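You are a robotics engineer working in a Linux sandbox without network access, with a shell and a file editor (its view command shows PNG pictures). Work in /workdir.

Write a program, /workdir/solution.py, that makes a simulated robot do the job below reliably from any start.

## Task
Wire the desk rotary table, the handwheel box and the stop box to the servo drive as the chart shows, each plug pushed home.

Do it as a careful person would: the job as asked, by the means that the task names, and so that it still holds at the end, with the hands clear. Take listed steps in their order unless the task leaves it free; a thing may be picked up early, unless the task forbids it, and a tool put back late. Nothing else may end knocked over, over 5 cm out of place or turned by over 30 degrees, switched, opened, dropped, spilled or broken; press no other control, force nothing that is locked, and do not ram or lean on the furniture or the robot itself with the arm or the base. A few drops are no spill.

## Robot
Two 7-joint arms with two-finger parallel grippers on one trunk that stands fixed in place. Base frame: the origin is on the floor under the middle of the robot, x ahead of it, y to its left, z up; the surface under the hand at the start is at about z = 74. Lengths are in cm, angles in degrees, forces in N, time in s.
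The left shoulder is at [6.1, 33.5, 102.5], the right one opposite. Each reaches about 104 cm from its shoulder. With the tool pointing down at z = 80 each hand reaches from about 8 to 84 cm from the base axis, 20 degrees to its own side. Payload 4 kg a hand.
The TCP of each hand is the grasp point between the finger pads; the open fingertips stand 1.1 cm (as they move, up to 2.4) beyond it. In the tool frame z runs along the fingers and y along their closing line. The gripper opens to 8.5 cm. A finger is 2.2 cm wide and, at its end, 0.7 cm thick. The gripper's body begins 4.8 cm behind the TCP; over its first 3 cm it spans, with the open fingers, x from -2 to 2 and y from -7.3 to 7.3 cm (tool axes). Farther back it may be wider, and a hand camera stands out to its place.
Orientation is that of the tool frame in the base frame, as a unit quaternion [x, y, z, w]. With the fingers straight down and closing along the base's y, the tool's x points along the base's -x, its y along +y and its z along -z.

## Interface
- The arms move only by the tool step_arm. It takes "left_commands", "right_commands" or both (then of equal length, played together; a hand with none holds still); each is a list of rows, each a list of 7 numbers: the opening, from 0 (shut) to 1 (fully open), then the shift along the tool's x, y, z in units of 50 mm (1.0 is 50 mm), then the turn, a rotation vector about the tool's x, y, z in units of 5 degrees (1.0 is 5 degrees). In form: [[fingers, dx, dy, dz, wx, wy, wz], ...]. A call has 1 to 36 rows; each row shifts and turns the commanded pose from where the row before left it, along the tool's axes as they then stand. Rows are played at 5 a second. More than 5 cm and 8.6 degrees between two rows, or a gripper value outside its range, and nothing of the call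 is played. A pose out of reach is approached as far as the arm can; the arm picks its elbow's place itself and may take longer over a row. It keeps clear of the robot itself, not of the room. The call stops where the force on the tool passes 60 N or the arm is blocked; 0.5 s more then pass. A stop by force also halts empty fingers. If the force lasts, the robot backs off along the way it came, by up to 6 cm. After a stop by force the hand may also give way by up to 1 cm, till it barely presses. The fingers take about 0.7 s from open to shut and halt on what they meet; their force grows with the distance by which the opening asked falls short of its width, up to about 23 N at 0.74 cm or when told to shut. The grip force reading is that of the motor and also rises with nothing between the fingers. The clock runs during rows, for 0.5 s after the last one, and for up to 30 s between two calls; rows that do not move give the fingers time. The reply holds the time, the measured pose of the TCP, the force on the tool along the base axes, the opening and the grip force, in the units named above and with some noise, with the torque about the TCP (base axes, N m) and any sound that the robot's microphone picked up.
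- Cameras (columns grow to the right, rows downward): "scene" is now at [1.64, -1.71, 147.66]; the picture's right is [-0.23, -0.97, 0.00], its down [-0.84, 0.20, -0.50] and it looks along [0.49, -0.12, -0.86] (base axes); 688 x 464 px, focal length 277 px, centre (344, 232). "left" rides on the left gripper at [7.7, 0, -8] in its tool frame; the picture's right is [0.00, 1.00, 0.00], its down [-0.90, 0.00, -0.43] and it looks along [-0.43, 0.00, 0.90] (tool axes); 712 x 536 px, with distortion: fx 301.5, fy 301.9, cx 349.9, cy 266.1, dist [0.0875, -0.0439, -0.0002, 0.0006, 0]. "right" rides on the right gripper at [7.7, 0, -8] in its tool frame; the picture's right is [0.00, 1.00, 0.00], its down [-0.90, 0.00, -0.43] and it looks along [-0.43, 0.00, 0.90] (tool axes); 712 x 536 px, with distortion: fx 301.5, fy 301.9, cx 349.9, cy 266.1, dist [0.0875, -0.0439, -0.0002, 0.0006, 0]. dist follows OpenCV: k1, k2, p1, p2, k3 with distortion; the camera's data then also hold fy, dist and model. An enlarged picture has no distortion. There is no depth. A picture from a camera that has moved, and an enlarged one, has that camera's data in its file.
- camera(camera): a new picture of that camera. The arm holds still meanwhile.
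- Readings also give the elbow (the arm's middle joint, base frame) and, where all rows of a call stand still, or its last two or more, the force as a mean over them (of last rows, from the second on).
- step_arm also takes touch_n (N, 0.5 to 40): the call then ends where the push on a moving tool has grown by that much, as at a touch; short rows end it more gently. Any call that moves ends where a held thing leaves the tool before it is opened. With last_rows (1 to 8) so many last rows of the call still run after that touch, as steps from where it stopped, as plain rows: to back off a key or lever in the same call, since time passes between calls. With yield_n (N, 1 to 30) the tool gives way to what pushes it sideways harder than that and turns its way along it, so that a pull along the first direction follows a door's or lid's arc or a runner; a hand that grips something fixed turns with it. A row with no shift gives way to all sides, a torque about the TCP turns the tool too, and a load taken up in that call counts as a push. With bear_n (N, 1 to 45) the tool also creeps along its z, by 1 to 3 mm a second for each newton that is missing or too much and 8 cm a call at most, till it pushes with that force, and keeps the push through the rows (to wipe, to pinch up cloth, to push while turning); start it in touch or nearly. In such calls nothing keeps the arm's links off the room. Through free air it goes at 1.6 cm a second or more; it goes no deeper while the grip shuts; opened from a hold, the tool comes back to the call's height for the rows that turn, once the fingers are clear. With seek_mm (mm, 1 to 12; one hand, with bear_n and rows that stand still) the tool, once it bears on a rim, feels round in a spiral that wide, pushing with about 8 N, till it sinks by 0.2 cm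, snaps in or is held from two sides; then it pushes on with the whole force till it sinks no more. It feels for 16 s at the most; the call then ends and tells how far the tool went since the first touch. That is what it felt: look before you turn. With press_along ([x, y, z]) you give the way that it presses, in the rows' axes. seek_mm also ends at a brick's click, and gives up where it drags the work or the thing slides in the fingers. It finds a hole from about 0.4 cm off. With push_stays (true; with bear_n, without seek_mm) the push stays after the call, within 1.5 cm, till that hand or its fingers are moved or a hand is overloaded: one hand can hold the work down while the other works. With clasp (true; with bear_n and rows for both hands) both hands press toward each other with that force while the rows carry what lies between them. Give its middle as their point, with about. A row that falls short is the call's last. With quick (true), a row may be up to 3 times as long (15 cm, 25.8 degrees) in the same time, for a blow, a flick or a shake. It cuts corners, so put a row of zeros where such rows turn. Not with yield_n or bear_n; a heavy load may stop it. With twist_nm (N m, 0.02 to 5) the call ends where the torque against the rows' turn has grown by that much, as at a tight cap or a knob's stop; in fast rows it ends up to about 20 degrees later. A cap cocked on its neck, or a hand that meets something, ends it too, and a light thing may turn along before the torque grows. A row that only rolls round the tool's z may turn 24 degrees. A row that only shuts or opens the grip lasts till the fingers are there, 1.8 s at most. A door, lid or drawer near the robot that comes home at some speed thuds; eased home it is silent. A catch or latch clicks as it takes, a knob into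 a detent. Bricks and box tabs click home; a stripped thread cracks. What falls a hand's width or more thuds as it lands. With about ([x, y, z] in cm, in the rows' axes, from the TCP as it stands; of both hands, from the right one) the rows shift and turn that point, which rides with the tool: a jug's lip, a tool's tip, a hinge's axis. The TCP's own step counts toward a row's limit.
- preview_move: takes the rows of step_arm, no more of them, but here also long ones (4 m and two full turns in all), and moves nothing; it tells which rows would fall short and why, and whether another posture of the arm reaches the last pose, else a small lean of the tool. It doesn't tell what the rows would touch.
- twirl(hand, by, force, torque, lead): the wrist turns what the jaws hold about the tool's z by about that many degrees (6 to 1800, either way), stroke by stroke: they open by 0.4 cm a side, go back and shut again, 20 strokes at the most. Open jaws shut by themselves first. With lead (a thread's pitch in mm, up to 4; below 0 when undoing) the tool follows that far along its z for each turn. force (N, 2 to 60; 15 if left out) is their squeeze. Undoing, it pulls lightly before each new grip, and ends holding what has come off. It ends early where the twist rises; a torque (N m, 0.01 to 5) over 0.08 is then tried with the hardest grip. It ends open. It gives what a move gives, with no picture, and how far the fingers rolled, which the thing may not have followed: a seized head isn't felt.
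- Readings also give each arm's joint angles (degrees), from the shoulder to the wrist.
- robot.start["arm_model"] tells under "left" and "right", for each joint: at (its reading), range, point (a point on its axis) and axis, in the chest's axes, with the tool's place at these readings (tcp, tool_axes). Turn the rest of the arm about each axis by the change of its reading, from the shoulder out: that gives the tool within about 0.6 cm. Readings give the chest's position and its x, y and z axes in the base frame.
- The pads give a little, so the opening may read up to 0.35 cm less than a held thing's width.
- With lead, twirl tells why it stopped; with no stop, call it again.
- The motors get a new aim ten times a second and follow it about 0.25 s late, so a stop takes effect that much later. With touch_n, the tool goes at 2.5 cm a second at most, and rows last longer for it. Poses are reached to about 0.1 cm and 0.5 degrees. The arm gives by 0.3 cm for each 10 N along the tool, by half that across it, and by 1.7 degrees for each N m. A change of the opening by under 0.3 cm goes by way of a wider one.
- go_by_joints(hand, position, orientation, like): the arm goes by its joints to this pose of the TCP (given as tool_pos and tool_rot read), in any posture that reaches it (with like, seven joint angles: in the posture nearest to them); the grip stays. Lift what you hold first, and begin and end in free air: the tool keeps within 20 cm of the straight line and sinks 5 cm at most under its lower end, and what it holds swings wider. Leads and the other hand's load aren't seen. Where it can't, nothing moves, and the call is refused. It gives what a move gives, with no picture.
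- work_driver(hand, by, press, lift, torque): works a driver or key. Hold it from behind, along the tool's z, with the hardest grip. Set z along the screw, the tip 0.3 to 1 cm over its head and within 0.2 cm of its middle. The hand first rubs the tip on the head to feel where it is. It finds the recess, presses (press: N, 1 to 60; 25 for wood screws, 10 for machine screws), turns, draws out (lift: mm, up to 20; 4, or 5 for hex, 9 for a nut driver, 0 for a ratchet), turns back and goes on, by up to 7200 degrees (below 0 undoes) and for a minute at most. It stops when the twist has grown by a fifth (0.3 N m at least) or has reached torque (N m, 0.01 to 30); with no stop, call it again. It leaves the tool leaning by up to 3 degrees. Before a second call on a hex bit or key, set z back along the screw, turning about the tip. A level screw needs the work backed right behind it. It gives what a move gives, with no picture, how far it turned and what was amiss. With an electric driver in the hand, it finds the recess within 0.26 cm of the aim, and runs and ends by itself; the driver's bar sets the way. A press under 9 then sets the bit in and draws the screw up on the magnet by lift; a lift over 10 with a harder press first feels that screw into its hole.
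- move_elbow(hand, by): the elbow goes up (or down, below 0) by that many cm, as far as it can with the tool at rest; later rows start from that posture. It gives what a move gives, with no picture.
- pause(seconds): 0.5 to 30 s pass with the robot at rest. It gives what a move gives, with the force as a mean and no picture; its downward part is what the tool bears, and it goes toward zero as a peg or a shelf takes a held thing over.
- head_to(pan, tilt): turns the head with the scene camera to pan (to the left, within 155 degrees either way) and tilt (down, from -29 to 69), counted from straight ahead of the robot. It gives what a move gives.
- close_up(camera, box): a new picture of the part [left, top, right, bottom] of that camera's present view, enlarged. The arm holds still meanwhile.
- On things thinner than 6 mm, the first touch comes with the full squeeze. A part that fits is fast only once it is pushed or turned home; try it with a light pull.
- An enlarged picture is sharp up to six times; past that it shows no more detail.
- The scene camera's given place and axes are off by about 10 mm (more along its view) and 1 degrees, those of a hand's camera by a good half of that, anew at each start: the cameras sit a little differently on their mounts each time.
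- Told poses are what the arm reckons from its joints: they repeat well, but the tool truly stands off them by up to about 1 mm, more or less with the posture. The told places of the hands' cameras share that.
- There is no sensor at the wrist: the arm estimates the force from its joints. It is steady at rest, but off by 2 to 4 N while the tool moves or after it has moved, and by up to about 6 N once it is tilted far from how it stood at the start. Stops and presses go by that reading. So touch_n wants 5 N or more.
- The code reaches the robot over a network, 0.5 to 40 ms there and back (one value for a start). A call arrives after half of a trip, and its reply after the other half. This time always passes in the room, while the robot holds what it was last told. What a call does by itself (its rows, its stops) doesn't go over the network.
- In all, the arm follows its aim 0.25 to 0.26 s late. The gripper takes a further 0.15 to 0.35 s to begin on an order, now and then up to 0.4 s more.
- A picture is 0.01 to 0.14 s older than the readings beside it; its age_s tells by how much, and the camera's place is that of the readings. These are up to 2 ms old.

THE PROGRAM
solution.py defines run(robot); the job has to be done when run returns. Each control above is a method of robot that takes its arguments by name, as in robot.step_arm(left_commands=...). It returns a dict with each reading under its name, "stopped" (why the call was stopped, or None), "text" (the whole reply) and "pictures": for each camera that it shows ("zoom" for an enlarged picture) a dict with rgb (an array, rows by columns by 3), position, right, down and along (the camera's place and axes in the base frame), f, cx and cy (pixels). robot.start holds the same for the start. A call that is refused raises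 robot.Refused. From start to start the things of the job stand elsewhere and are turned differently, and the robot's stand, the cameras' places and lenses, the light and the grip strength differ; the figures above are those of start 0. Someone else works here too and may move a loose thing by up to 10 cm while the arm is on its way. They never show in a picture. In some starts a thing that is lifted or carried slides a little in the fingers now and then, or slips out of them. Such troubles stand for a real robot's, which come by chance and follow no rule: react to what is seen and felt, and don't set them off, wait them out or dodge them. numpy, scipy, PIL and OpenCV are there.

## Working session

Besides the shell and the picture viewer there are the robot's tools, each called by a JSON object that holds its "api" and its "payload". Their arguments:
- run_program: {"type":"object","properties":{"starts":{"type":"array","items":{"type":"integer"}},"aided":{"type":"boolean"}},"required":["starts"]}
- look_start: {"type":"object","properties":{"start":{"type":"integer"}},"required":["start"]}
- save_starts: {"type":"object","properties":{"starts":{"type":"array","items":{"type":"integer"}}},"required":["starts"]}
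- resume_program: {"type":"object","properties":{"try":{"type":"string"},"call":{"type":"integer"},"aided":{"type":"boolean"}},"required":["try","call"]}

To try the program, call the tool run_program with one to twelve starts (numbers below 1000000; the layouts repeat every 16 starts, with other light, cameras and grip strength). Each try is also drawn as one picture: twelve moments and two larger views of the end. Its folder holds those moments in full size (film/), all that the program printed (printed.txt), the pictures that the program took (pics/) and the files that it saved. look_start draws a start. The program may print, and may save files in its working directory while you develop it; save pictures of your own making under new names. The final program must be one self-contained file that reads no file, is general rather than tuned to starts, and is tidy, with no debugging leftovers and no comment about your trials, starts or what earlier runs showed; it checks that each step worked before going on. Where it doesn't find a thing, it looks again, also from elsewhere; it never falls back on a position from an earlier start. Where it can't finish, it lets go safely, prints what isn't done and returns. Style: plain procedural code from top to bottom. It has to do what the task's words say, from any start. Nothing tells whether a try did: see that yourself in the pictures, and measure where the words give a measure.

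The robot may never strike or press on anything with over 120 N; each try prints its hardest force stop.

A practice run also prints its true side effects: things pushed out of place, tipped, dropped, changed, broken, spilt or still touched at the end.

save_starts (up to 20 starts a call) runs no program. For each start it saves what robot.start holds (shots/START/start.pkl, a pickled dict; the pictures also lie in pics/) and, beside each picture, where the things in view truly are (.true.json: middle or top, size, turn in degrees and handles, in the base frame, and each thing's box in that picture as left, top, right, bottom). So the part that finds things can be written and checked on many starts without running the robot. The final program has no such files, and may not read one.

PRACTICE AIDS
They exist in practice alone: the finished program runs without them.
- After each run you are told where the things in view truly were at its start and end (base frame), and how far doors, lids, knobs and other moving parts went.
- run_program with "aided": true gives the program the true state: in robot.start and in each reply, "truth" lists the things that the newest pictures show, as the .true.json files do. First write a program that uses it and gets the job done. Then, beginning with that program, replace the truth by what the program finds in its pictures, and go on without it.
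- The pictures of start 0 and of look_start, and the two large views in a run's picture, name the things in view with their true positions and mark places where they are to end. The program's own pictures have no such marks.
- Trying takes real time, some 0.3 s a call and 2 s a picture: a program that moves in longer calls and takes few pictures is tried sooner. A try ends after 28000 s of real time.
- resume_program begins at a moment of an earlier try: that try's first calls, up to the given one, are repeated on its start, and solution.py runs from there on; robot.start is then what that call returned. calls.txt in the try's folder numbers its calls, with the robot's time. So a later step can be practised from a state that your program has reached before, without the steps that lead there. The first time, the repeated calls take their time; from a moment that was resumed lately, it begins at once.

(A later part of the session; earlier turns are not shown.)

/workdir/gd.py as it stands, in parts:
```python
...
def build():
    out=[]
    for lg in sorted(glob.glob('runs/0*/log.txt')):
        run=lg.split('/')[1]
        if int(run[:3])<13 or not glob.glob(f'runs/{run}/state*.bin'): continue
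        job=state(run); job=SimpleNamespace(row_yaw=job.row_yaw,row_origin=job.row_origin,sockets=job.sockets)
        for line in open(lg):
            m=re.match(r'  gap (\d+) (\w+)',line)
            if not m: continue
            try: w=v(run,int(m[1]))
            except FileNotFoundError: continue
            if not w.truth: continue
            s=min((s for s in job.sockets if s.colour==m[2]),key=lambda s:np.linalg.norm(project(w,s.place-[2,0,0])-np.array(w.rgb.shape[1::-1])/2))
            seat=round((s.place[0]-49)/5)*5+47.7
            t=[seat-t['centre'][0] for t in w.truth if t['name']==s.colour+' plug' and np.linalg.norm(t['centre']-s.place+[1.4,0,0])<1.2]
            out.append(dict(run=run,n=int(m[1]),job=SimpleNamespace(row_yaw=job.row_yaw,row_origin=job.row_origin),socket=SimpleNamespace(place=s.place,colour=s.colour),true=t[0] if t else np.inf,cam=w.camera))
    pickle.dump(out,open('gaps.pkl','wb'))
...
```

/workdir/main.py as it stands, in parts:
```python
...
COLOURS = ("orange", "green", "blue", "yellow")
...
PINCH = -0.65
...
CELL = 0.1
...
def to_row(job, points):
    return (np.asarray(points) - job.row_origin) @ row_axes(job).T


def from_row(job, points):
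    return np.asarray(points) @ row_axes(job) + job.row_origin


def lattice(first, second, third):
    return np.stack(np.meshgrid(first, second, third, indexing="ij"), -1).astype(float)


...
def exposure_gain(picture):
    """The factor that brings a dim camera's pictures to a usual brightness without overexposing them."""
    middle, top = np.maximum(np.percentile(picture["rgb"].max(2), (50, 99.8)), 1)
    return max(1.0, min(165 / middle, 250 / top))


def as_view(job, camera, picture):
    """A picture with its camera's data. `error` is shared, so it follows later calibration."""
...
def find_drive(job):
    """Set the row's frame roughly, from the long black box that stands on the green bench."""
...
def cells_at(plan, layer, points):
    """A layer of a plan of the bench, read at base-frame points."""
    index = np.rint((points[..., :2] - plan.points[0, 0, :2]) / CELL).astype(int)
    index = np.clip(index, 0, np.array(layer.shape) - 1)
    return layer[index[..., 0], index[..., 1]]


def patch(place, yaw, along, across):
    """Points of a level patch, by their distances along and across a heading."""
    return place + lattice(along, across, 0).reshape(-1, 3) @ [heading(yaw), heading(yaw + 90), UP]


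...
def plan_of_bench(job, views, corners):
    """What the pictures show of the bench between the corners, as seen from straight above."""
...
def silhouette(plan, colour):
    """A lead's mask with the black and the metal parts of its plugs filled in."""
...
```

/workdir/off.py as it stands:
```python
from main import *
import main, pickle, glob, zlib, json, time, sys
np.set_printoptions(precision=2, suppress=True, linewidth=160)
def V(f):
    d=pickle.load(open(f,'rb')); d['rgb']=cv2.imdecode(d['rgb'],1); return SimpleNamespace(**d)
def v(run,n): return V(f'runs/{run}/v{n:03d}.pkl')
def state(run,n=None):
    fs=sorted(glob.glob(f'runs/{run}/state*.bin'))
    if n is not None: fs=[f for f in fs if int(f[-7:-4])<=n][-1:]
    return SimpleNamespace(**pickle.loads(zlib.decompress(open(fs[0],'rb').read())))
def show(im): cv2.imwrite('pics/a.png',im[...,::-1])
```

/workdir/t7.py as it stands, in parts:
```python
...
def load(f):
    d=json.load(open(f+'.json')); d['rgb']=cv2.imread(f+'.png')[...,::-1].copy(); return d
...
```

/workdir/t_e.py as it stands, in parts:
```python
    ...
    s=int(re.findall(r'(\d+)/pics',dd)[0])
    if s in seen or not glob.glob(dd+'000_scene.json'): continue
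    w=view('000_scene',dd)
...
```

{"api": "resume_program", "payload": {"try": "053_start808011", "call": 259}}

```text
start 808011: the program ran to its end; ended at 390 s after 0 calls; force stops 0; side effects: motor rotor is still touched; picture: runs/055_start808011/film.png
truly, at the start (base frame, cm): orange lead middle [43.3, -15.7, 74.3]; orange plug middle [43.1, 6.4, 74.8], turned 89.0 degrees; orange plug middle [44.5, -37.7, 74.7], turned 1.0 degrees; green lead middle [38.6, 10.4, 74.5]; green plug middle [33.6, 31.6, 74.7], turned 16.0 degrees; green plug middle [47.5, -9.6, 74.8], turned 114.0 degrees; blue lead middle [44.5, -2.3, 74.4]; blue plug middle [44.8, 19.7, 74.7], turned 1.0 degrees; blue plug middle [46.1, -24.3, 74.7], turned 7.0 degrees; yellow lead middle [28.1, -7.9, 74.3]; yellow plug middle [30.9, 14.1, 74.7], turned -8.0 degrees; yellow plug middle [25.4, -30.0, 74.7], turned -8.0 degrees; wiring chart middle [69.2, -6.3, 91.4], turned -92.0 degrees
truly, at the end (base frame, cm): orange lead middle [37.2, 8.5, 76.0]; orange plug middle [47.7, 20.1, 78.2], turned -163.0 degrees; orange plug middle [47.7, -3.0, 78.2], turned 78.0 degrees; green lead middle [36.9, 29.2, 74.3]; green plug middle [37.4, 51.2, 74.8], turned 173.0 degrees; green plug middle [39.8, 7.4, 74.7], turned 5.0 degrees; blue lead middle [38.6, -35.7, 74.3]; blue plug middle [41.9, -13.8, 74.8], turned 170.0 degrees; blue plug middle [37.5, -57.9, 74.7], turned -3.0 degrees; yellow lead middle [27.5, -32.8, 74.3]; yellow plug middle [27.8, -10.8, 74.7], turned 2.0 degrees; yellow plug middle [29.6, -54.7, 74.7], turned 7.0 degrees; magnet rotor middle [31.5, 55.0, 76.1], turned -90.0 degrees; motor cover middle [49.0, 51.5, 75.0], turned -70.0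 degrees; new disc middle [39.5, -71.0, 76.2], turned -90.0 degrees; disc carrier middle [39.5, -71.0, 75.1], turned -90.0 degrees
{'clock': 390.4, 'stopped': "stopped in row 6 (left hand): the force on the tool changed by as much as was asked; the commanded pose now lies on the row's line, as far along as the tool got", 'heard': None, 'left_tool_pos': [37.43, 50.52, 77.2], 'left_force': [0.0, -0.7, 1.7], 'left_grip_width': 2.33}
clock: 390.4 left_tool_pos: [37.43, 50.52, 77.2] left_tool_rot: [-0.657, 0.754, 0.0, 0.0] left_force: [0.0, -0.7, 1.7] left_wrist_torque: [-0.1, 0.03, 0.02] left_grip_width: 2.33 left_gripper_force: 0.0 left_joint angles: [-46.7, 37.4, -23.9, 122.1, 33.2, 26.8, 94.8] left_elbow: [23.01, 51.89, 136.0
```

```bash
cd /workdir && cp main.py solution.py && cmp solution.py runs/053_start808011/solution.py && echo restored
```

```text
restored
```

```bash
cd /workdir && sed -n 60,65p main.py && sed -n 192,297p main.py && sed -n 530,690p main.py && sed -n 768,800p main.py
```

```text
SEATED_GAP = 0.18
MOST_STEPS = 36


# ---------------------------------------------------------------- geometry



# ---------------------------------------------------------------- cameras

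def exposure_gain(picture):
    """The factor that brings a dim camera's pictures to a usual brightness without overexposing them."""
    middle, top = np.maximum(np.percentile(picture["rgb"].max(2), (50, 99.8)), 1)
    return max(1.0, min(165 / middle, 250 / top))


def as_view(job, camera, picture):
    """A picture with its camera's data. `error` is shared, so it follows later calibration."""
    axes = np.stack([picture["right"], picture["down"], picture["along"]], 1)
    origin = np.array(picture["position"])
    if camera in SIDE:
        position, tool = tool_pose(job, camera)
        origin = position + tool @ CAMERA_MOUNT
    rgb = cv2.convertScaleAbs(picture["rgb"], alpha=job.gain[camera])
    return SimpleNamespace(camera=camera, rgb=rgb, origin=origin, axes=axes,
                           focal=np.array([picture["f"], picture.get("fy", picture["f"])]),
                           centre=np.array([picture["cx"], picture["cy"]]),
                           dist=picture.get("dist"), error=job.camera_error[camera])


def project(view, points, error=None):
    """Pixels of base-frame points; `error` is the camera's shift and turn on its mount."""
    error = view.error if error is None else error
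    local = (points - view.origin) @ view.axes - error[:3]
    local = local @ cv2.Rodrigues(np.radians(error[3:]))[0]
    depth = np.maximum(local[..., 2], 0.1)
    x, y = local[..., 0] / depth, local[..., 1] / depth
    if view.dist is not None:
        k1, k2, p1, p2, k3 = view.dist
        r2 = np.minimum(x * x + y * y, 2.4)
        scale = 1 + k1 * r2 + k2 * r2 ** 2 + k3 * r2 ** 3
        x, y = (x * scale + 2 * p1 * x * y + p2 * (r2 + 2 * x * x),
                y * scale + 2 * p2 * x * y + p1 * (r2 + 2 * y * y))
    return np.stack([x, y], -1) * view.focal + view.centre - 0.5


def look(job, camera, points=None):
    """A new picture; with points, one that is enlarged to the part that shows them."""
    if points is None:
        job.whole_view[camera] = as_view(job, camera, job.robot.camera(camera=camera)["pictures"][camera])
        return job.whole_view[camera]
    whole = SimpleNamespace(**vars(job.whole_view[camera]))
    if camera in SIDE:
        position, tool = tool_pose(job, camera)
        whole.origin, whole.axes = position + tool @ CAMERA_MOUNT, tool @ job.mount_axes[camera]
    pixels = project(whole, np.reshape(points, (-1, 3)))
    size = np.array(whole.rgb.shape[1::-1])
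    low = np.clip(pixels.min(0), 0, size - 60)
    high = np.clip(pixels.max(0), low + 60, size)
    reply = job.robot.close_up(camera=camera, box=[int(value) for value in (*low, *high)])
    return as_view(job, camera, reply["pictures"]["zoom"])


def resample(view, points):
    """The picture's colours at a sheet of points, and which of the points it shows."""
    pixels = project(view, points).astype(np.float32)
    shown = ((pixels > 1) & (pixels < np.array(view.rgb.shape[1::-1]) - 2)).all(-1)
    rgb = cv2.remap(view.rgb, pixels[..., 0], pixels[..., 1], cv2.INTER_LINEAR,
                    borderMode=cv2.BORDER_REPLICATE)
    return rgb, shown


def tint(rgb):
    """Logarithms of red over green and of blue over green."""
    level = np.log(cv2.GaussianBlur(rgb.astype(np.float32), (0, 0), 0.7) + 12)
    return level[..., [0, 2]] - level[..., [1]]


def glare(rgb):
    """From 0 to 1, how near each pixel is to the level at which this picture is overexposed."""
    level = rgb.max(-1).astype(np.float32)
    return np.clip((level / max(np.percentile(level, 99.8), 190) - 0.91) / 0.05, 0, 1)


def colour_masks(job, rgb):
    """For each lead colour, where it is; tints count from that of the bench, and double in glare."""
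    red, blue = np.moveaxis(tint(rgb) - job.bench_tint, -1, 0)
    glaring = glare(rgb)
    reddish, bluish = red > 0.25 - (0.25 - 0.07 * glaring) * blue, blue - red > 0.38
    red, blue = (1 + glaring) * [red, blue]
    return {"orange": reddish & (red > 0.43) & (blue < -0.18),
            "green": (red < -0.28) & (blue < -0.05),
            "blue": bluish & (blue - red > 0.42) & (blue > 0.25),
            "yellow": ~reddish & (red > -0.02) & (blue < -0.4)}


def blobs(mask, least_area):
    """The connected parts of a mask as arrays of (row, column), the largest first."""
    labels, _ = ndimage.label(mask, np.ones((3, 3)))
    parts = [np.argwhere(labels[box] == number) + [box[0].start, box[1].start]
             for number, box in enumerate(ndimage.find_objects(labels), 1)]
    return sorted((part for part in parts if len(part) >= least_area), key=len, reverse=True)


def main_axis(points):
    """Middle and direction of a cloud of points, and its spread along and across that."""
    middle = points.mean(0)
    _, spread, axes = np.linalg.svd(points - middle, full_matrices=False)
    return middle, axes[0], spread / np.sqrt(len(points))


# ---------------------------------------------------------------- finding the sockets
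    job.chart_order = order
    return True


# ---------------------------------------------------------------- finding the leads

def cells_at(plan, layer, points):
    """A layer of a plan of the bench, read at base-frame points."""
    index = np.rint((points[..., :2] - plan.points[0, 0, :2]) / CELL).astype(int)
    index = np.clip(index, 0, np.array(layer.shape) - 1)
    return layer[index[..., 0], index[..., 1]]


def patch(place, yaw, along, across):
    """Points of a level patch, by their distances along and across a heading."""
    return place + lattice(along, across, 0).reshape(-1, 3) @ [heading(yaw), heading(yaw + 90), UP]


def match_plug(plan, own, other, bodies, yaws):
    """The best (score, place, yaw) for a plug whose coloured body is at one of `bodies`."""
    parts = ((own + 0.4 * other, np.linspace(-1.3, 0.7, 9), np.linspace(-0.6, 0.6, 7), 1.0),
             (own, np.linspace(-1.3, 0.7, 9), (-0.95, -0.85, 0.85, 0.95), -0.5),
             (own, (0.95, 1.1), np.linspace(-0.6, 0.6, 5), -0.3),
             (own, (1.8, 2.1, 2.4), (-0.15, 0.15), -0.2),
             (plan.dark - own, (-2.2, -2.0, -1.8), (-0.2, 0, 0.2), 0.4),
             (own, (-2.8, -3.0, -3.2), (-0.1, 0.1), 0.2))
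    best = (-np.inf, None, None)
    for yaw in yaws:
        places = bodies + 0.4 * heading(yaw)
        score = sum(weight * cells_at(plan, layer, patch(places[:, None], yaw, along, across)).mean(1)
                    for layer, along, across, weight in parts)
        if score.max() > best[0]:
            best = (score.max(), places[score.argmax()], yaw)
    return best


def plugs_on(plan, colour):
    """The plugs of one colour that lie on the bench, the clearest first."""
    own = cv2.GaussianBlur(plan.masks[colour].astype(np.float32), (0, 0), 1)
    other = (plan.leads & ~plan.masks[colour]).astype(np.float32)
    bulk = cv2.GaussianBlur(own, (0, 0), 0.6 / CELL)
    peaks = np.argwhere((bulk == ndimage.maximum_filter(bulk, 15)) & (bulk > 0.42))
    matches = []
    for row, column in sorted(peaks, key=lambda peak: -bulk[tuple(peak)])[:8]:
        wide, fine = np.linspace(-0.5, 0.5, 5), np.linspace(-0.2, 0.2, 9)
        _, place, yaw = match_plug(plan, own, other, patch(plan.points[row, column], 0, wide, wide),
                                   range(0, 360, 10))
        matches.append(match_plug(plan, own, other, patch(place, yaw, fine - 0.4, fine),
                                  yaw + np.arange(-8, 9, 2)))
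    plugs = []
    for score, place, yaw in sorted(matches, key=lambda match: -match[0]):
        if score > 0.8 and all(np.linalg.norm(place - plug.place) > 1.3 for plug in plugs):
            plugs.append(SimpleNamespace(colour=colour, place=place, yaw=wrapped(yaw), score=score,
                                         radius=PLUG_RADIUS))
    return plugs


def cleaned(mask, rgb):
    """A lead's mask with streaks of glare filled in, and without specks and colour fringes."""
    mask = mask | (ndimage.binary_closing(mask, np.ones((13, 13))) & (glare(rgb) > 0))
    labels, _ = ndimage.label(mask, np.ones((3, 3)))
    return np.isin(labels, labels[ndimage.minimum_filter(mask, 3)])


def restore_orange(masks, points, overview):
    """Overexposure turns orange into yellow: undo that where the overview shows the orange lead."""
    to_orange, to_yellow = (cells_at(overview, ndimage.distance_transform_edt(~silhouette(overview, colour)), points)
                            for colour in ("orange", "yellow"))
    bleached = masks["yellow"] & (to_orange * CELL < np.minimum(to_yellow * CELL, 2))
    if bleached.sum() > 0.15 * masks["orange"].sum():
        masks["orange"] |= bleached
        masks["yellow"] &= ~bleached


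def plan_of_bench(job, views, corners):
    """What the pictures show of the bench between the corners, as seen from straight above."""
    low, high = np.reshape(corners, (-1, 3)).min(0), np.reshape(corners, (-1, 3)).max(0)
    points = lattice(np.arange(low[0], high[0], CELL), np.arange(low[1], high[1], CELL),
                     job.row_origin[2] + PLUG_RADIUS)[:, :, 0]
    rgb = np.zeros(points.shape, np.uint8)
    dark, edges = np.zeros((2, *points.shape[:2]), np.float32)
    seen = np.zeros(points.shape[:2], bool)
    in_front = to_row(job, points)[..., 0] > 0.8
    for view in views:
        part, shown = resample(view, points)
        shown &= in_front & ~seen
        if shown.any():
            level = cv2.GaussianBlur(np.log(part.astype(np.float32) + 12), (0, 0), 1.2)
            rgb[shown] = part[shown]
            dark[shown] = np.clip(2.5 - 3.2 * part.max(2) / np.median(part.max(2)[shown]), 0, 1)[shown]
            edges[shown] = cv2.morphologyEx(level, cv2.MORPH_GRADIENT, np.ones((5, 5))).max(2)[shown]
            seen |= shown
    masks = {colour: mask & seen for colour, mask in colour_masks(job, rgb).items()}
    if views[0].camera in SIDE:
        restore_orange(masks, points, job.overview)
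    masks = {colour: cleaned(mask, rgb) for colour, mask in masks.items()}
    plan = SimpleNamespace(points=points, rgb=rgb, masks=masks, dark=dark, bare=seen & (edges < 0.2),
                           leads=np.any(list(masks.values()), 0), plugs=[])
    for colour in COLOURS:
        plan.plugs += plugs_on(plan, colour)[:2 - len(anchors(job, colour))]
    for plug in plan.plugs:
        ray, axis = plug.place - views[0].origin, heading(plug.yaw)
        plug.place = plug.place + 0.6 * PLUG_RADIUS * (ray @ axis) / ray[2] * axis  # its top was seen, not its axis
    return plan


def survey(job):
    """A plan of the working area from the head camera; if that lacks a plug, the hands look from above too."""
    halves = [from_row(job, lattice((0, job.bench_depth + 3), span, 0)) for span in ((-3, 60), (-56, 3))]
    job.overview = plan_of_bench(job, [look(job, "scene", half) for half in halves], halves)
    plans = [job.overview]
    if len(job.overview.plugs) < sum(not socket.filled for socket in job.sockets):
        move(job, {hand: [(from_row(job, [14, 27 * side, 35]), (job.row_yaw, 0, 0))] for hand, side in SIDE.items()},
             settle=1)
        plans.append(plan_of_bench(job, [look(job, hand, half) for hand, half in zip(SIDE, halves)], halves))
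        park(job, SIDE)
    return max(plans, key=lambda plan: len(plan.plugs))


def anchors(job, colour):
    """The places of the sockets that hold this lead."""
    return [socket.place for socket in job.sockets if socket.colour == colour and socket.filled]


def room_for(plan, colour):
    """For each place on the plan, how far it is to anything but this lead."""
    others = ndimage.maximum_filter(plan.leads & ~plan.masks[colour], 3)
    own = ndimage.maximum_filter(silhouette(plan, colour), 15) & ~others
    return ndimage.distance_transform_edt(np.pad(plan.bare | own, 1))[1:-1, 1:-1] * CELL


def bare_spot(job, plan, colour, wish):
    """A place near `wish` where a plug of this lead can lie with room all round it."""
    out = to_row(job, plan.points)[..., 0]
    cost = np.linalg.norm(plan.points - wish, axis=2) + 5 * np.maximum(0, PLUG_ROOM - room_for(plan, colour))
    cost[(out < 9) | (out > job.bench_depth - EDGE_MARGIN)] = np.inf
    for anchor in anchors(job, colour):
        cost[np.linalg.norm(plan.points - anchor, axis=2) > LEAD_SPAN - 4] = np.inf
    return plan.points[np.unravel_index(cost.argmin(), cost.shape)]


def silhouette(plan, colour):
    """A lead's mask with the black and the metal parts of its plugs filled in."""
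    mask = plan.masks[colour].astype(np.uint8)
    for plug in plan.plugs:
        if plug.colour == colour:
            ends = (patch(plug.place, plug.yaw, (-2.6, 2.2), 0) - plan.points[0, 0])[:, 1::-1] / CELL
            cv2.polylines(mask, [np.rint(ends).astype(np.int32)], False, 1, 9)
    return mask > 0


def lies_on(plan, upper, lower):
    """Whether the lead of one colour cuts the other one's picture in two."""
    mask = silhouette(plan, lower)
    joined, _ = ndimage.label(mask | ndimage.maximum_filter(silhouette(plan, upper), 9), np.ones((3, 3)))
    wholes = [joined[tuple(piece[0])] for piece in blobs(mask, 40)]
    return len(set(wholes)) < len(wholes)


# ---------------------------------------------------------------- measuring a plug closely


# ---------------------------------------------------------------- choosing a grip

def hand_points(opening):
    """Points on the outside of the fingers, the gripper's body and the camera, in the tool frame."""
    half = opening / 2
    profile = np.array([(1.1, half + 0.7, FINGERTIP), (1.1, half + 0.7, 0.6), (1.35, half + 1.4, 0.3),
                        (1.5, half + 3.2, -2.7), (1.5, 6.9, -6.5), (2.0, 6.9, -7.8)])
    edge = np.concatenate([np.linspace(a, b, 4) for a, b in zip(profile, profile[1:])])
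    inner = [(1.1, half, FINGERTIP), (2.0, half + 1.2, -2.2), (2.0, 2.0, -4.8), (3.8, 2.0, -7.8), (4.8, 4.8, -16)]
    fingers = np.vstack([edge, inner])[:, None] * lattice((-1, 0, 1), (-1, 1), 1).reshape(-1, 3)
    camera = CAMERA_MOUNT + lattice((-2.5, 0, 2.8), (-2.3, 0, 2.3), (2, -2))
    return np.vstack([fingers.reshape(-1, 3), camera.reshape(-1, 3)])


def clearance(job, points):
    """The least distance from the points to the devices, their controls, the chart and the plugs that are in."""
    out, left, up = to_row(job, points).T
    along = to_row(job, [socket.place for socket in job.sockets if not socket.on_drive])[:, 1]
    past_row = np.maximum(left - along.max(), along.min() - left) - 3.8
    past_boxes = np.abs(left[:, None] - along).min(1) - 3.8
    gaps = [np.max([out + setback, up - height, aside], 0).min()
            for setback, height, aside in ((0, 8, past_row), (1, 12.5, past_boxes), (9, 36, past_row - 10))]
    inward = heading(job.row_yaw)
    gaps += [distance_to_rod(points, socket.place - 2.2 * inward, inward, 2.2).min() - 1
             for socket in job.sockets if socket.filled]
    return min(gaps)


def strain(hand, position, attitude):
    """0 for a pose that the arm takes with ease, more for an awkward one, infinite beyond its reach."""
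    offset = position - WRIST_LENGTH * tool_axes(attitude)[:, 2] - SHOULDER * [1, SIDE[hand], 1]
    twist = SIDE[hand] * (attitude[0] - yaw_of(offset))
```

```bash
cd /workdir && cat dbg.py; echo ------; cat ld2.py; echo ------; cat sd.py; echo -----; cat t_s.py; echo -----; cat st.sh; echo ----; cat ed.py; ls runs | tr '\n' ' '; ls runs/*/state*.bin | wc -l
```

```text
# ======== development wrapper
import pickle as _pk, time as _tm, base64 as _b64, zlib as _zl
np.set_printoptions(precision=2, suppress=True, linewidth=160)
_G = globals(); _LOG = open('log.txt', 'w'); _ST = {'n': 0, 'truth': None, 'pic': 0, 'step': 0}
def _f(v):
    if isinstance(v, SimpleNamespace): return '{' + ' '.join(f'{k}={_f(x)}' for k, x in vars(v).items() if k not in ('label', 'radius')) + '}'
    if isinstance(v, (float, np.floating)): return f'{v:.2f}'
    if isinstance(v, (tuple, list, np.ndarray)): return '[' + ' '.join(_f(x) for x in v) + ']'
    return str(v)
def _p(*a): _LOG.write(' '.join(_f(x) for x in a) + '\n'); _LOG.flush()
def _wrap(name, after, before=None):
    if name not in _G: return
    fn = _G[name]
    def w(*a, **k):
        if before: before(*a, **k)
        r = fn(*a, **k)
        if after: after(r, *a, **k)
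        return r
    _G[name] = w
class _Robot:
    def __init__(s, r): s.r = r; s.start = r.start; s.Refused = r.Refused
    def __getattr__(s, n):
        def f(**k):
            sl = _ST.pop('slip', None) if n == 'step_arm' else None
            if sl:
                cut = max(2, int(sl[1] * len(k[sl[0] + '_commands'])))
                s.r.step_arm(**{a: b[:cut] for a, b in k.items()})
                s.r.step_arm(**{sl[0] + '_commands': [[0.25, 0, 0, 0, 0, 0, 0]] * 2}); _ST['n'] += 2
                k = {sl[0] + '_commands': [[0, 0, 0, 0, 0, 0, 0]] * 2}
            r = getattr(s.r, n)(**k); _ST['n'] += 1
            if sl: r['stopped'] = 'stopped at row 0: SLIP %s %.2f' % sl
            if r.get('pictures'): _ST['truth'] = r.get('truth')
            if n == 'step_arm':
              for h in [h for h in SIDE if h + '_commands' in k]:
                _p('    .', _ST['n'], r['clock'], h[0], r[h + '_tool_pos'], 'F', r[h + '_force'], 'w', r[h + '_grip_width'], {a: b for a, b in k.items() if 'comm' not in a and a != 'press_along'} or '', (r['stopped'] or '').split(';')[0][11:80], ('HEARD ' + str(r['heard'])) if 'heard' in r else '')
            if n == 'go_by_joints': _p('    . HEARD unwind')
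            return r
        return f
def _state(job): return {k: v for k, v in vars(job).items() if k not in ('robot', 'now', 'overview')}
def _tp(colour): return [(t['centre'], t['tilt']) for t in _ST['truth'] or [] if t['name'] == colour + ' plug']
def _look(r, job, camera, points=None):
    _ST['pic'] += 1
    d = dict(vars(r)); d['error'] = r.error.copy(); d['rgb'] = cv2.imencode('.png', r.rgb)[1]; d['truth'] = _ST['truth']; d['now'] = {k: v for k, v in job.now.items() if k not in ('pictures', 'text', 'truth')}
    _pk.dump(d, open(f"v{_ST['n']:03d}.pkl", 'wb'))
def _draw(job, plan, name):
    im = plan.rgb.copy()
    for p in plan.plugs:
        c = (p.place - plan.points[0, 0])[:2] / CELL; e = c + heading(p.yaw)[:2] * 40
        cv2.line(im, (int(c[1]), int(c[0])), (int(e[1]), int(e[0])), (255, 0, 255), 1)
    cv2.imwrite(name, im[::-1, ::-1, ::-1])
def _step(job):
    _ST['step'] += 1; _p('STEP', _ST['step'], 'call', _ST['n'], 'cpu', _tm.process_time())
    s = _state(job); s['whole_view'] = {c: SimpleNamespace(**{**vars(v), 'rgb': np.zeros_like(v.rgb)}) for c, v in job.whole_view.items()}
    open(f"state{_ST['n']:03d}.bin", 'wb').write(_zl.compress(_pk.dumps(s)))
    if _ST['step'] > _MAXSTEP: raise KeyboardInterrupt
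_wrap('look', _look)
_wrap('do_next_step', None, _step)
_wrap('survey', lambda r, job: (_draw(job, r, f"plan{_ST['step']:02d}.png"), _p('  survey', *[f'{p.colour[0]}({p.place[0]:.1f},{p.place[1]:.1f},{p.yaw:.0f})' for p in r.plugs])))
_wrap('look_at_bench', lambda r, job, hand, place: _p('   local', _ST['n'], [p for p in r.plugs if np.linalg.norm(p.place - place) < 3], [t for c in COLOURS for t in _tp(c) if np.linalg.norm(t[0] - place) < 3]))
_wrap('find_drive', lambda r, job: _p('drive', r, job.row_origin, job.row_yaw, job.bench_depth, job.bench_tint))
_wrap('adjust', lambda r, job, g: _p('adjust', [len(x) for x in g], r[1], job.row_origin, job.row_yaw, job.camera_error['left'], job.camera_error['right']))
_wrap('calibrate_head', lambda r, job: _p('head', job.camera_error['scene']))
_wrap('read_chart', lambda r, job, w: _p('chart', r, *[f'{(s.colour or "?")[0]}{s.place[1]:.2f}' for s in job.sockets]))
_wrap('pick_up', lambda r, job, g: _p('  picked', r), lambda job, g: _p('  pick', g))
_wrap('lay_down', None, lambda job, holds, places, *a: [_p('  lay', *places[h]) for h in holds])
_wrap('free_plug', None, lambda job, plan, lead, plug: _p('  SHIFT', lead.colour, plug))
def _mh(r, job, hand, view, hold):
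    p, R = tool_pose(job, hand)
    _p('  hold', _ST['n'], r, 'true', [(R.T @ (c - p), t) for c, t in _tp(hold.colour) if np.linalg.norm(c - p) < 5])
_wrap('measure_hold', _mh)
_wrap('sight_socket', lambda r, job, v, s: _p('   sight', r - s.place))
_wrap('push_home', lambda r, job, hand, home, *a: _p('  push', r, 'end-aim', tool_pose(job, hand)[0] - home))
_wrap('plug_in', lambda r, *a: _p('  plugged', r))
_wrap('seat_gap', lambda r, job, c, s: _p('  gap', _ST['n'], s.colour, r, c))
_wrap('next_step', lambda r, job, plan: r and _p('  next', r[1][1], r[1][0], r[0]))
_wrap('fit_plug', lambda r, *a, **k: len(r[0]) == 3 and _p('   fit', *r))
_wrap('put_away', None, lambda job: _p('  HEARD EXC', __import__('traceback').format_exc()))
def _slip(job, holds, goals, height):
    g = _ST.setdefault('rng', np.random.default_rng(int(1e3 * abs(job.camera_error['left'].sum()))))
    if g.random() < _PSLIP and _ST.setdefault('slips', 0) < 3:
        _ST['slips'] += 1; _ST['slip'] = (str(g.choice(list(holds))), g.uniform(0.1, 1))
_wrap('carry', None, _slip)
if _AIMERR:
    _ss = sight_socket
    def sight_socket(job, v, s):
        a = np.random.default_rng(_ST['n']).uniform(0, 7); e = _AIMERR * np.random.default_rng(_ST['n'] + 1).uniform(0.6, 1)
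        _p('   aimerr', e * np.array([np.cos(a), np.sin(a)]))
        return _ss(job, v, s) + e * np.array([0, np.cos(a), np.sin(a)])
    def _after(job, hand):
        look(job, hand); p = tool_pose(job, hand)[0]
        _p('   seated', tool_attitude(job, hand), [t for c in COLOURS for t in _tp(c) if np.linalg.norm(t[0] - p) < 3])
    _wrap('leave_plug', None, _after)
    _wrap('play', lambda r, job, rows, **k: 'seek_mm' in k and _p('   tilted', tool_attitude(job, list(rows)[0])))
_run = run
def run(robot):
    robot = _Robot(robot)
    if _STATE:
        job = SimpleNamespace(**_pk.loads(_zl.decompress(_b64.b64decode(_STATE)))); job.robot = robot; job.now = robot.pause(seconds=0.5)
        _ST['n'] += _CALL
        _G['new_job'] = lambda r: job
        for n in ('look_around', 'find_sockets'): _G[n] = lambda *a: True
    try: _run(robot)
    except KeyboardInterrupt: print('cut')
------
from ld import *
import main_v10 as old, functools
@functools.lru_cache(3)
def overview(run,n):
    j=state(run,n)
    halves=[from_row(j,lattice((0,j.bench_depth+3),span,0)) for span in ((-3,60),(-56,3))]
    ws=[]
    for k in range(n+1,n+12):
        if os.path.exists(f'runs/{run}/v{k:03d}.pkl') and len(ws)<2: ws.append(v(run,k))
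    assert all(w.camera=='scene' for w in ws)
    return plan_of_bench(j,ws,halves)
GAINS=eval(sys.argv[1])
def res(m,d,w):
    m.look=lambda *a:w
    plan=m.look_at_bench(d['job'],w.camera,d['place'])
    ok=[p for p in plan.plugs if p.colour==d['colour'] and np.linalg.norm(p.place-d['place'])<0.35 and abs(wrapped(p.yaw-d['yaw']))<10]
    return min(m.finger_room(plan,ok[0],r)[0] for r in (0,1)) if ok else 999
def two(i):
    d=L[i]; n=max(k for k in [int(f[-7:-4]) for f in glob.glob(f"runs/{d['run']}/state*.bin")] if k<d['n'])
    d['job'].overview=overview(d['run'],n); out=[]
    for k in GAINS:
        w=v(d['run'],d['n']); g=np.random.default_rng([i,int(100*k)])
        if k!=1: w.rgb=np.clip(w.rgb*k*np.exp([g.uniform(-.07,.07),0,g.uniform(-.12,.12)]),0,255).astype(np.uint8)
        out.append([res(old,d,w),res(main,d,w)])
    d['job'].overview=None
    return out
if __name__=='__main__':
    idx=[i for i,d in enumerate(L) if d['colour'] in sys.argv[2:] and min(int(f[-7:-4]) for f in glob.glob(f"runs/{d['run']}/state*.bin"))<d['n']]
    with mp.Pool(2) as pool: r=np.array(pool.map(two,idx,chunksize=20))
    pickle.dump((idx,r),open('ld2.pkl','wb'))
    for c in sys.argv[2:]:
        s=np.array([L[i]['colour']==c for i in idx])
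        for a,k in enumerate(GAINS):
            bad=(r[:,a]>r[:,0,:1]+12)&s[:,None]; miss=(r[:,a]==999)&s[:,None]
            print(c,s.sum(),'gain',k,'bad old/new',bad.sum(0),'missed',miss.sum(0),'changed',(s&(r[:,a,0]!=r[:,a,1])).sum(),' '.join(f"{L[idx[i]]['run']}:{L[idx[i]]['n']}={r[i,a,1]:.0f}" for i in np.flatnonzero(bad[:,1])[:4]))
------
from hd import *
import main_v10 as old
items=[(f.split('/')[1],int(f[-7:-4])) for f in sorted(glob.glob('runs/0*/state*.bin')) if f[5:8] in ('013','014','015','024','027','034')]
GAINS=eval(sys.argv[1])
def same(a,b): return sum(any(p.colour==q.colour and np.linalg.norm(p.place-q.place)<0.6 and abs(wrapped(p.yaw-q.yaw))<25 for q in b) for p in a)
def one(a):
    run,n=a; j=state(run,n)
    halves=[from_row(j,lattice((0,j.bench_depth+3),span,0)) for span in ((-3,60),(-56,3))]
    ks=[k for k in range(n+1,n+12) if os.path.exists(f'runs/{run}/v{k:03d}.pkl')][:2]
    ws=[v(run,k) for k in ks]
    if len(ws)<2 or any(w.camera!='scene' for w in ws): return None
    ref=old.plan_of_bench(j,ws,halves).plugs; out=[]
    for k in GAINS:
        ws=[v(run,q) for q in ks]
        for w in ws: w.rgb=np.clip(w.rgb*float(k),0,255).astype(np.uint8)
        ps=plan_of_bench(j,ws,halves).plugs
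        out.append([len(ref),len(ref)-same(ref,ps),len(ps)-same(ps,ref)])
    return run,n,out
if __name__=='__main__':
    with mp.Pool(2) as pool: r=[x for x in pool.map(one,items[::2]) if x]
    for a,k in enumerate(GAINS):
        print(k,len(r),'plugs/missed/false',np.sum([x[2][a] for x in r],0),' '.join(f'{x[0]}:{x[1]}{x[2][a][1:]}' for x in r if any(x[2][a][1:]))[:0],sorted({x[0][9:] for x in r if x[2][a][2]}))
-----
import glob,sys
tot=0
for d in sorted(sum([glob.glob(f'runs/{r}_*') for r in sys.argv[1:]],[])):
    c=[l.split() for l in open(d+'/calls.txt') if l[0].isdigit() or l.strip()[:1].isdigit()]
    t=[float(x[1]) for x in c]; k=[x[3] for x in c]
    for i in range(1,len(c)-6):
        if k[i]=='close_up' and k[i-1]=='step_arm' and k[i+1:i+6]==['step_arm']*5:
            tot+=1
            dur=[round(t[j+1]-t[j],1) for j in range(i,i+7)]
            if not (2.7<dur[1]<4.2 and dur[2]<2.9 and dur[3]<1.7 and dur[4]<1): print(d[5:],c[i][0],dur)
print(tot)
-----
awk "/^STEP $2 /,/^STEP $(($2+1)) /" runs/$1/log.txt | sed 's/the force on the tool changed by as much.\{0,12\}/TOUCH/; s/colour=//g; s/place=//g; s/ ([a-z]* hand)//' | cut -c1-190
----
import re
class E:
    def __init__(s,f='main.py'): s.f=f; s.t=open(f).read()
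    def rep(s,a,b):
        assert s.t.count(a)==1,(s.t.count(a),a); s.t=s.t.replace(a,b)
    def fn(s,name,new):
        m=re.search(r'^def '+name+r'\(.*?(?=^\n\n(?:def |# ---)|\Z)',s.t,re.S|re.M); assert m,name
        s.t=s.t[:m.start()]+(new.strip('\n')+'\n' if new else '')+s.t[m.end()+(0 if new else 2):]
    def save(s): open(s.f,'w').write(s.t)
002_start1 003_start0 004_start1 004_start10 004_start11 004_start13 004_start14 004_start15 004_start2 004_start3 004_start4 004_start5 004_start6 004_start7 005_start0 006_start0 007_start0 008_start0 008_start11 008_start5 009_start0 009_start11 009_start14 009_start2 009_start5 010_start0 010_start10 010_start11 010_start5 011_start10 012_start1 012_start12 012_start13 012_start3 012_start5 012_start7 012_start8 012_start9 013_start16 013_start18 013_start20 013_start22 013_start23 013_start26 013_start27 013_start30 013_start31 013_start37 014_start26 014_start34 014_start38 014_start39 014_start40 014_start43 015_start48 015_start49 015_start51 015_start57 015_start60 015_start61 016_start34 017_start34 018_start34 019_start112007 019_start160011 019_start273602 019_start321606 019_start435214 019_start483210 019_start596815 019_start644808 019_start758404 019_start806403 019_start920005 019_start968013 020_start208000 020_start369601 020_start531209 020_start692812 021_start208000 024_start208000 024_start40001 024_start40018 024_start40188 025_start123457 025_start171211 025_start250018 025_start333331 025_start414100 025_start505061 025_start616166 025_start707079 025_start777008 025_start818184 025_start88010 025_start909097 026_start292812 026_start384013 026_start560014 026_start656015 027_start292812 028_start292812 029_start24 030_start101612 030_start152806 030_start203213 030_start254407 030_start304814 030_start406415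 030_start508000 030_start51205 030_start609601 030_start711202 030_start812803 030_start914404 031_start356008 031_start457609 031_start559210 031_start660811 032_start304814 033_start304814 034_start304814 035_start136001 035_start200002 035_start264003 035_start304814 035_start328004 035_start392005 035_start456006 035_start520007 035_start584008 035_start648009 035_start712010 035_start72000 036_start776011 036_start840012 036_start904013 036_start968014 036_start984015 037_start144001 037_start216002 037_start280003 037_start344004 037_start408005 037_start472006 037_start536007 037_start600008 037_start664009 037_start728010 037_start776011 037_start80000 040_start240014 040_start243212 040_start244812 040_start3200 040_start40035 040_start40103 040_start40273 040_start880011 040_start880013 040_start881615 041_start40103 042_start40103 043_start40103 044_start40103 045_start40103 046_start40035 046_start40103 046_start664009 047_start40103 048_start40035 049_start40035 050_start40103 051_start3200 051_start40035 051_start536007 052_start168001 052_start232002 052_start296003 052_start360004 052_start424005 052_start488006 052_start552007 052_start96000 053_start56015 053_start616008 053_start680009 053_start744010 053_start808011 053_start872012 053_start936013 053_start992014 054_start808011 055_start808011 650
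```

```bash
cd /workdir && cat hd.py | head -40; cat runs/053_start808011/pics/206_zoom.json; sed -n 299,326p main.py; ls runs/*_start*11/state*.bin runs/014_start43/state*.bin | head -30; nproc
```

```text
import os; os.environ['OMP_NUM_THREADS']='1'; os.environ['OPENBLAS_NUM_THREADS']='1'
from off import *
import multiprocessing as mp
cv2.setNumThreads(1)
data=pickle.load(open('holds.pkl','rb'))
COLLAR=((1.4,0.7),)
def make(collar=0,soft=0,bootw=0,gl=1,up=0,gc=1):
    def fit(view,colour,pose_of,guesses,steps):
        rgb = cv2.GaussianBlur(view.rgb.astype(np.float32), (0, 0), 1)
        red, green, blue = np.moveaxis(rgb, -1, 0)
        excess, limit = {"orange": (red - blue, 0.38), "yellow": (red - blue, 0.33),"green": (green - red, 0.17), "blue": (blue - red, 0.16)}[colour]
        warm=colour in('orange','yellow'); limit+=up*warm
        x=(1 + (gl if warm else gc)*glare(rgb)) * excess / (rgb.max(2) + 60)
        ev=np.clip((x-limit)/(soft*limit if soft else 0.1),-1,1)
        rs=np.cumsum(ev,1,dtype=float)
        def cover(values):
            body,boot,whole=(outline_of(view,*pose_of(values),p) for p in (PLUG_BODY,PLUG_BOOT,PLUG_BODY+COLLAR))
            ha,hid=cv2.intersectConvexConvex(body,boot)
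            hs=sum_inside(rs,hid) if ha>1 else 0
            sb=sum_inside(rs,body)
            score=sb-hs
            if collar: score-=collar*(sum_inside(rs,whole)-sb+cv2.contourArea(whole)-cv2.contourArea(body))
            if bootw: score-=bootw*(sum_inside(rs,boot)+cv2.contourArea(boot))
            return score,sb-hs,cv2.contourArea(body)-ha
        values=np.array(max(guesses,key=lambda g:cover(g)[0]),float)
        for _ in range(2):
            simplex=np.vstack([values,values+np.diag(steps)])
            values=minimize(lambda t:-cover(t)[0],values,method="Nelder-Mead",options={"initial_simplex":simplex,"xatol":0.005,"fatol":0.5,"maxfev":400}).x
        _,tot,area=cover(values)
        return values,(1+tot/max(area,1))/2
    return fit
def disturb(w,g):
    k=np.exp(g.uniform(-0.25,0.3))*np.exp([g.uniform(-.07,.07),0,g.uniform(-.12,.12)])
    w.rgb=np.clip(w.rgb*k+float(os.environ.get('GRAIN',0))*g.uniform(0.5,1)*np.random.default_rng(int(w.rgb[::9,::9].sum())).standard_normal(w.rgb.shape)*1.7,0,255).astype(np.uint8); return k
def one(a):
    i,seed,name=a; d=data[i]; w=v(d['run'],d['n'])
    if d['run'].startswith('021') and w.camera=='left': w.rgb=cv2.convertScaleAbs(w.rgb,alpha=1.91)
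    g=np.random.default_rng(1000*seed+i); k=disturb(w,g) if seed else 1
    p,R=tool_pose(SimpleNamespace(now=w.now),w.camera); h=d['hold']
    def pose_of(val):
{"position": [2.46, -0.0, 148.29], "right": [-0.0002, -1.0, 0.0], "down": [-0.82, 0.0002, -0.5724], "along": [0.5724, -0.0001, -0.82], "f": 739.7, "cx": 575.8, "cy": 55.3, "age_s": 0.042}def find_drive(job):
    """Set the row's frame roughly, from the long black box that stands on the green bench."""
    step = 0.25
    points = lattice(np.arange(12, 100, step), np.arange(-70, 70, step), BENCH_HEIGHT)[:, :, 0]
    rgb, shown = resample(job.whole_view["scene"], points)
    tints, grey = tint(rgb), rgb.mean(2)
    greenness = tints[shown] @ [-2, -1]
    off_green = tints - np.median(tints[shown][greenness >= np.percentile(greenness, 80)], 0)
    green = blobs(shown & (off_green[..., 0] < 0.1) & (off_green.sum(2) < 0.16), 10000)
    if not green:
        return False
    bench = tuple(green[0].T)
    job.bench_tint = np.median(tints[bench], 0)
    outline = cv2.convexHull(green[0][:, ::-1].astype(np.int32))
    on_bench = cv2.fillConvexPoly(np.zeros(grey.shape, np.uint8), outline, 1) > 0
    dark = on_bench & shown & (grey < 0.55 * np.median(grey[bench]))
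    for part in blobs(ndimage.binary_opening(dark, np.ones((6, 6))), 600):
        columns = np.unique(part[:, 1])
        front = points[[part[part[:, 1] == column, 0].min() for column in columns], columns]
        middle, direction, spread = main_axis(front[len(front) // 5:-len(front) // 5])
        if 20 < len(columns) * step < 45 and spread[1] < 0.35:
            job.row_origin = middle
            job.row_yaw = yaw_of(direction * np.sign(direction[1])) - 90
            places = to_row(job, points[bench])
            job.bench_depth = np.percentile(places[np.abs(places[:, 1]) < 25, 0], 99)
            return True
    return False

runs/008_start11/state028.bin
runs/008_start11/state041.bin
runs/008_start11/state046.bin
runs/008_start11/state051.bin
runs/008_start11/state064.bin
runs/008_start11/state077.bin
runs/008_start11/state090.bin
runs/008_start11/state095.bin
runs/008_start11/state109.bin
runs/008_start11/state114.bin
runs/008_start11/state127.bin
runs/008_start11/state132.bin
runs/008_start11/state137.bin
runs/008_start11/state142.bin
runs/008_start11/state147.bin
runs/008_start11/state152.bin
runs/008_start11/state162.bin
runs/008_start11/state175.bin
runs/008_start11/state180.bin
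runs/008_start11/state185.bin
runs/008_start11/state190.bin
runs/008_start11/state195.bin
runs/008_start11/state200.bin
runs/008_start11/state205.bin
runs/008_start11/state210.bin
runs/008_start11/state215.bin
runs/008_start11/state228.bin
runs/008_start11/state233.bin
runs/008_start11/state238.bin
runs/008_start11/state252.bin
2
```

```bash
cd /workdir && cat > cl.py <<'E'
from hd import *
import json
def clutter(plan):
    near=ndimage.maximum_filter(np.any([silhouette(plan,c) for c in COLOURS],0),15)
    return ~plan.bare&~near
def shares(j,plan):
    cl=clutter(plan)&(to_row(j,plan.points)[...,0]>2); out=[]
    for p in plan.plugs:
        s=[cells_at(plan,cl,patch(p.place,p.yaw,PINCH+np.linspace(-1.2,1.2,13),side*(1.17+np.linspace(0,.8,9)))).mean() for side in(-1,1)]
        c=np.rint((p.place-plan.points[0,0])[:2]/CELL).astype(int)
        im=np.pad(plan.rgb,((60,60),(60,60),(0,0)))[c[0]:c[0]+120,c[1]:c[1]+120].copy()
        m=np.pad(cl,60)[c[0]:c[0]+120,c[1]:c[1]+120]
        im2=im.copy(); im2[m]=(255,0,255)
        out.append((max(s),p.colour,p.place,np.hstack([im,im2]) if max(s)>0 else None))
    return out
def one(a):
    run,n=a; j=state(run,n)
    halves=[from_row(j,lattice((0,j.bench_depth+3),span,0)) for span in ((-3,60),(-56,3))]
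    ks=[k for k in range(n+1,n+12) if os.path.exists(f'runs/{run}/v{k:03d}.pkl')][:2]
    ws=[v(run,k) for k in ks]
    if len(ws)<2 or any(w.camera!='scene' for w in ws): return []
    return [(run,n,*x) for x in shares(j,plan_of_bench(j,ws,halves))]
def case(nums):
    run='015_start48'
    run=[f.split('/')[1] for f in sorted(glob.glob('runs/0*/state*.bin')) if int(f.split('/')[1][9:])%16==11][-1]
    j=state(run,min(int(f[-7:-4]) for f in glob.glob(f'runs/{run}/state*.bin')))
    d='runs/053_start808011/pics/'
    def pic(k):
        p=json.load(open(d+k+'.json')); p['rgb']=cv2.imread(d+k+'.png')[...,::-1].copy(); return p
    j.gain['scene']=exposure_gain(pic('000_scene')); j.camera_error['scene'][:]=0
    j.whole_view['scene']=as_view(j,'scene',pic('008_scene')); print(find_drive(j))
    halves=[from_row(j,lattice((0,j.bench_depth+3),span,0)) for span in ((-3,60),(-56,3))]
    return j,plan_of_bench(j,[as_view(j,'scene',pic(f'{k}_zoom')) for k in nums],halves)
if __name__=='__main__':
    items=[(f.split('/')[1],int(f[-7:-4])) for f in sorted(glob.glob('runs/0*/state*.bin')) if f[5:8] in ('012','013','014','015','024','027','034')]
    r0=[('case',0,*x) for x in shares(*case((206,207)))]
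    print([(x[2].round(2),x[3],x[4].round(1)) for x in r0])
    with mp.Pool(2) as pool: r=sum(pool.map(one,items),[])
    s=np.array([x[2] for x in r]); print(len(s),[(t,(s>t).sum()) for t in (0,.03,.06,.1,.2,.3)])
    top=[]
    for x in sorted(r0+r,key=lambda x:-x[2]):
        if x[2]>0 and not any(x[0]==y[0] and np.linalg.norm(x[4]-y[4])<1 for y in top): top.append(x)
    ims=[]
    for x in top[:36]:
        im=x[5][...,::-1].copy(); cv2.putText(im,f'{x[0][-8:]} {x[2]:.2f}',(2,12),0,.4,(0,0,0),1); ims.append(im)
    ims+=[np.zeros_like(ims[0])]*(-len(ims)%6)
    cv2.imwrite('/tmp/cl.png',np.vstack([np.hstack(ims[i:i+6]) for i in range(0,len(ims),6)]))
E
time timeout 560 python3 cl.py
```

```text
Traceback (most recent call last):
  File "/workdir/cl.py", line 36, in <module>
    r0=[('case',0,*x) for x in shares(*case((206,207)))]
                                       ~~~~^^^^^^^^^^^
  File "/workdir/cl.py", line 30, in case
    j.gain['scene']=exposure_gain(pic('000_scene')); j.camera_error['scene'][:]=0
    ^^^^^^
AttributeError: 'types.SimpleNamespace' object has no attribute 'gain'

real	0m0.847s
user	0m0.498s
sys	0m0.166s
```

View /tmp/cl.png

```text
The path /tmp/cl.png does not exist. Please provide a valid path.
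```

```bash
cd /workdir && sed -i "s/j.gain\['scene'\]=exposure_gain(pic('000_scene'))/j.gain={'scene':exposure_gain(pic('000_scene'))}/" cl.py && time timeout 570 python3 cl.py
```

```text
True
[(np.float64(0.0), 'orange', array([32.5, 39.9, 74.7])), (np.float64(0.0), 'orange', array([26.2, -4.3, 74.7])), (np.float64(0.0), 'green', array([41.8,  6.6, 74.7])), (np.float64(0.0), 'green', array([39.5, 51.9, 74.7])), (np.float64(0.0), 'blue', array([ 44.1, -15.7,  74.7])), (np.float64(0.0), 'blue', array([ 39.4, -61.4,  74.7])), (np.float64(0.0), 'yellow', array([ 29.3, -12.3,  74.7])), (np.float64(0.0), 'yellow', array([ 31. , -57.9,  74.7]))]
1958 [(0, np.int64(221)), (0.03, np.int64(88)), (0.06, np.int64(42)), (0.1, np.int64(24)), (0.2, np.int64(14)), (0.3, np.int64(7))]
real	1m40.887s
user	3m9.074s
sys	0m5.029s
```

View /tmp/cl.png

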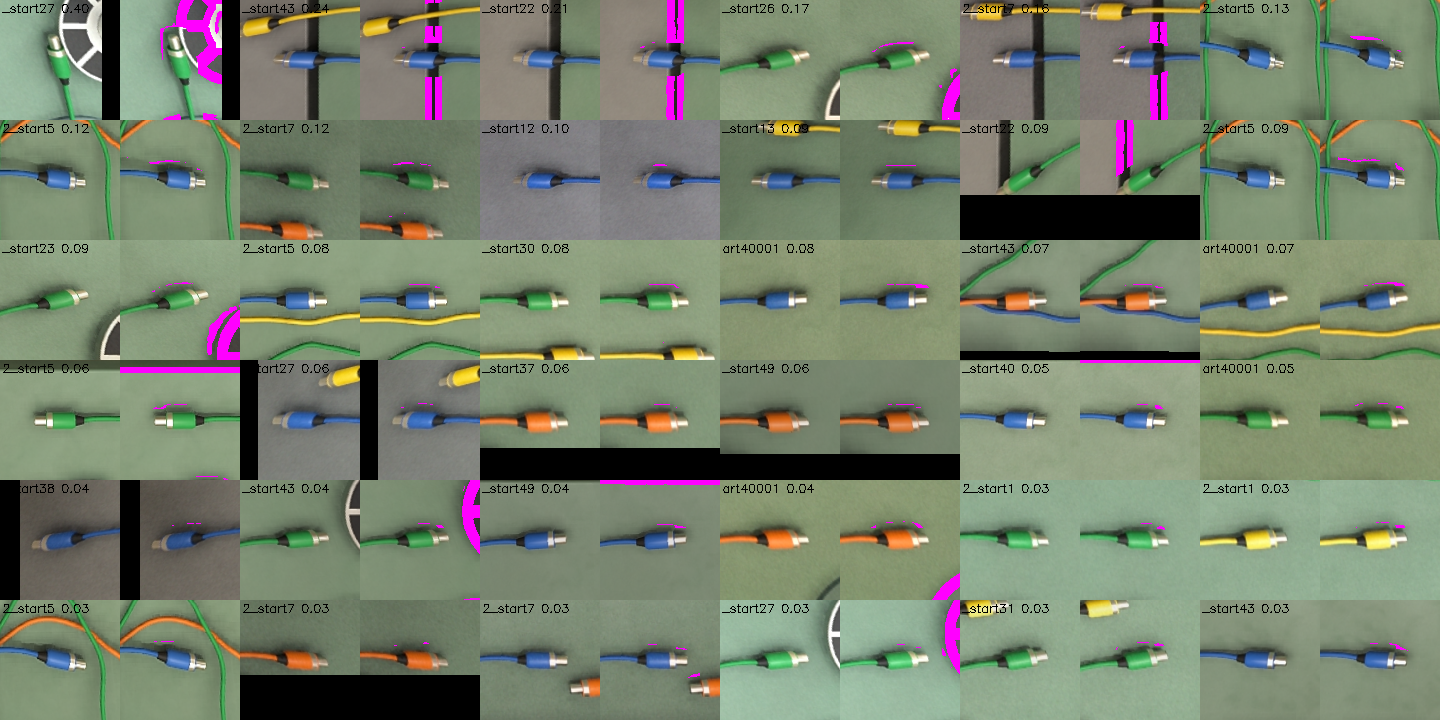

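```bash
cd /workdir && python3 - <<'E'
import glob,re
for f in sorted(glob.glob('runs/0*/log.txt')):
    if int(f[5:8])<12: continue
    L=open(f).read().split('\n'); picks=[]; cur=None
    for l in L:
        if l.startswith('  pick '): cur=[l]
        elif l.startswith('  picked'):
            if cur: picks.append((cur,l)); cur=None
        elif cur is not None: cur.append(l)
    for i,(c,r) in enumerate(picks):
        if 'None' in r and 'force on the tool changed' in c[-1]:
            d=lambda c:re.search(r'hand=(\w+).*thing=\{(.*?)\}',c[0]).groups()
            print(f[5:-8],d(c),re.search(r"touch_n': \d+",c[-1]).group(),'->',[(d(a)[0],d(a)[1][7:42],'None' not in b) for a,b in picks[i+1:i+3]])
print('--- clean runs')
for d in sorted(glob.glob('runs/0*')):
    if int(d[5:8])<19 or glob.glob(d+'/log.txt'): continue
    k=''.join({'step_arm':'.','camera':'C','close_up':'z'}.get(l.split()[3],'?') for l in open(d+'/calls.txt') if l.strip()[:1].isdigit())
    n=len(re.findall(r'C\.+C\.{2,3}zz',k))
    if n: print(d,n)
E
```

```text
013_start22 ('right', 'colour=green place=[31.46 -28.43 74.75] yaw=-66.88') touch_n': 7 -> [('left', 'orange place=[28.13 35.68 74.75] ya', True), ('right', 'orange place=[28.23 -8.35 74.75] ya', True)]
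013_start27 ('left', 'colour=green place=[34.87 49.61 74.78] yaw=-162 score=1.26') touch_n': 7 -> [('left', 'blue place=[43.06 -14.22 74.78] yaw', True), ('right', 'blue place=[38.94 -58.12 74.78] yaw', True)]
--- clean runs
runs/036_start776011 2
runs/053_start808011 4
runs/055_start808011 3
```

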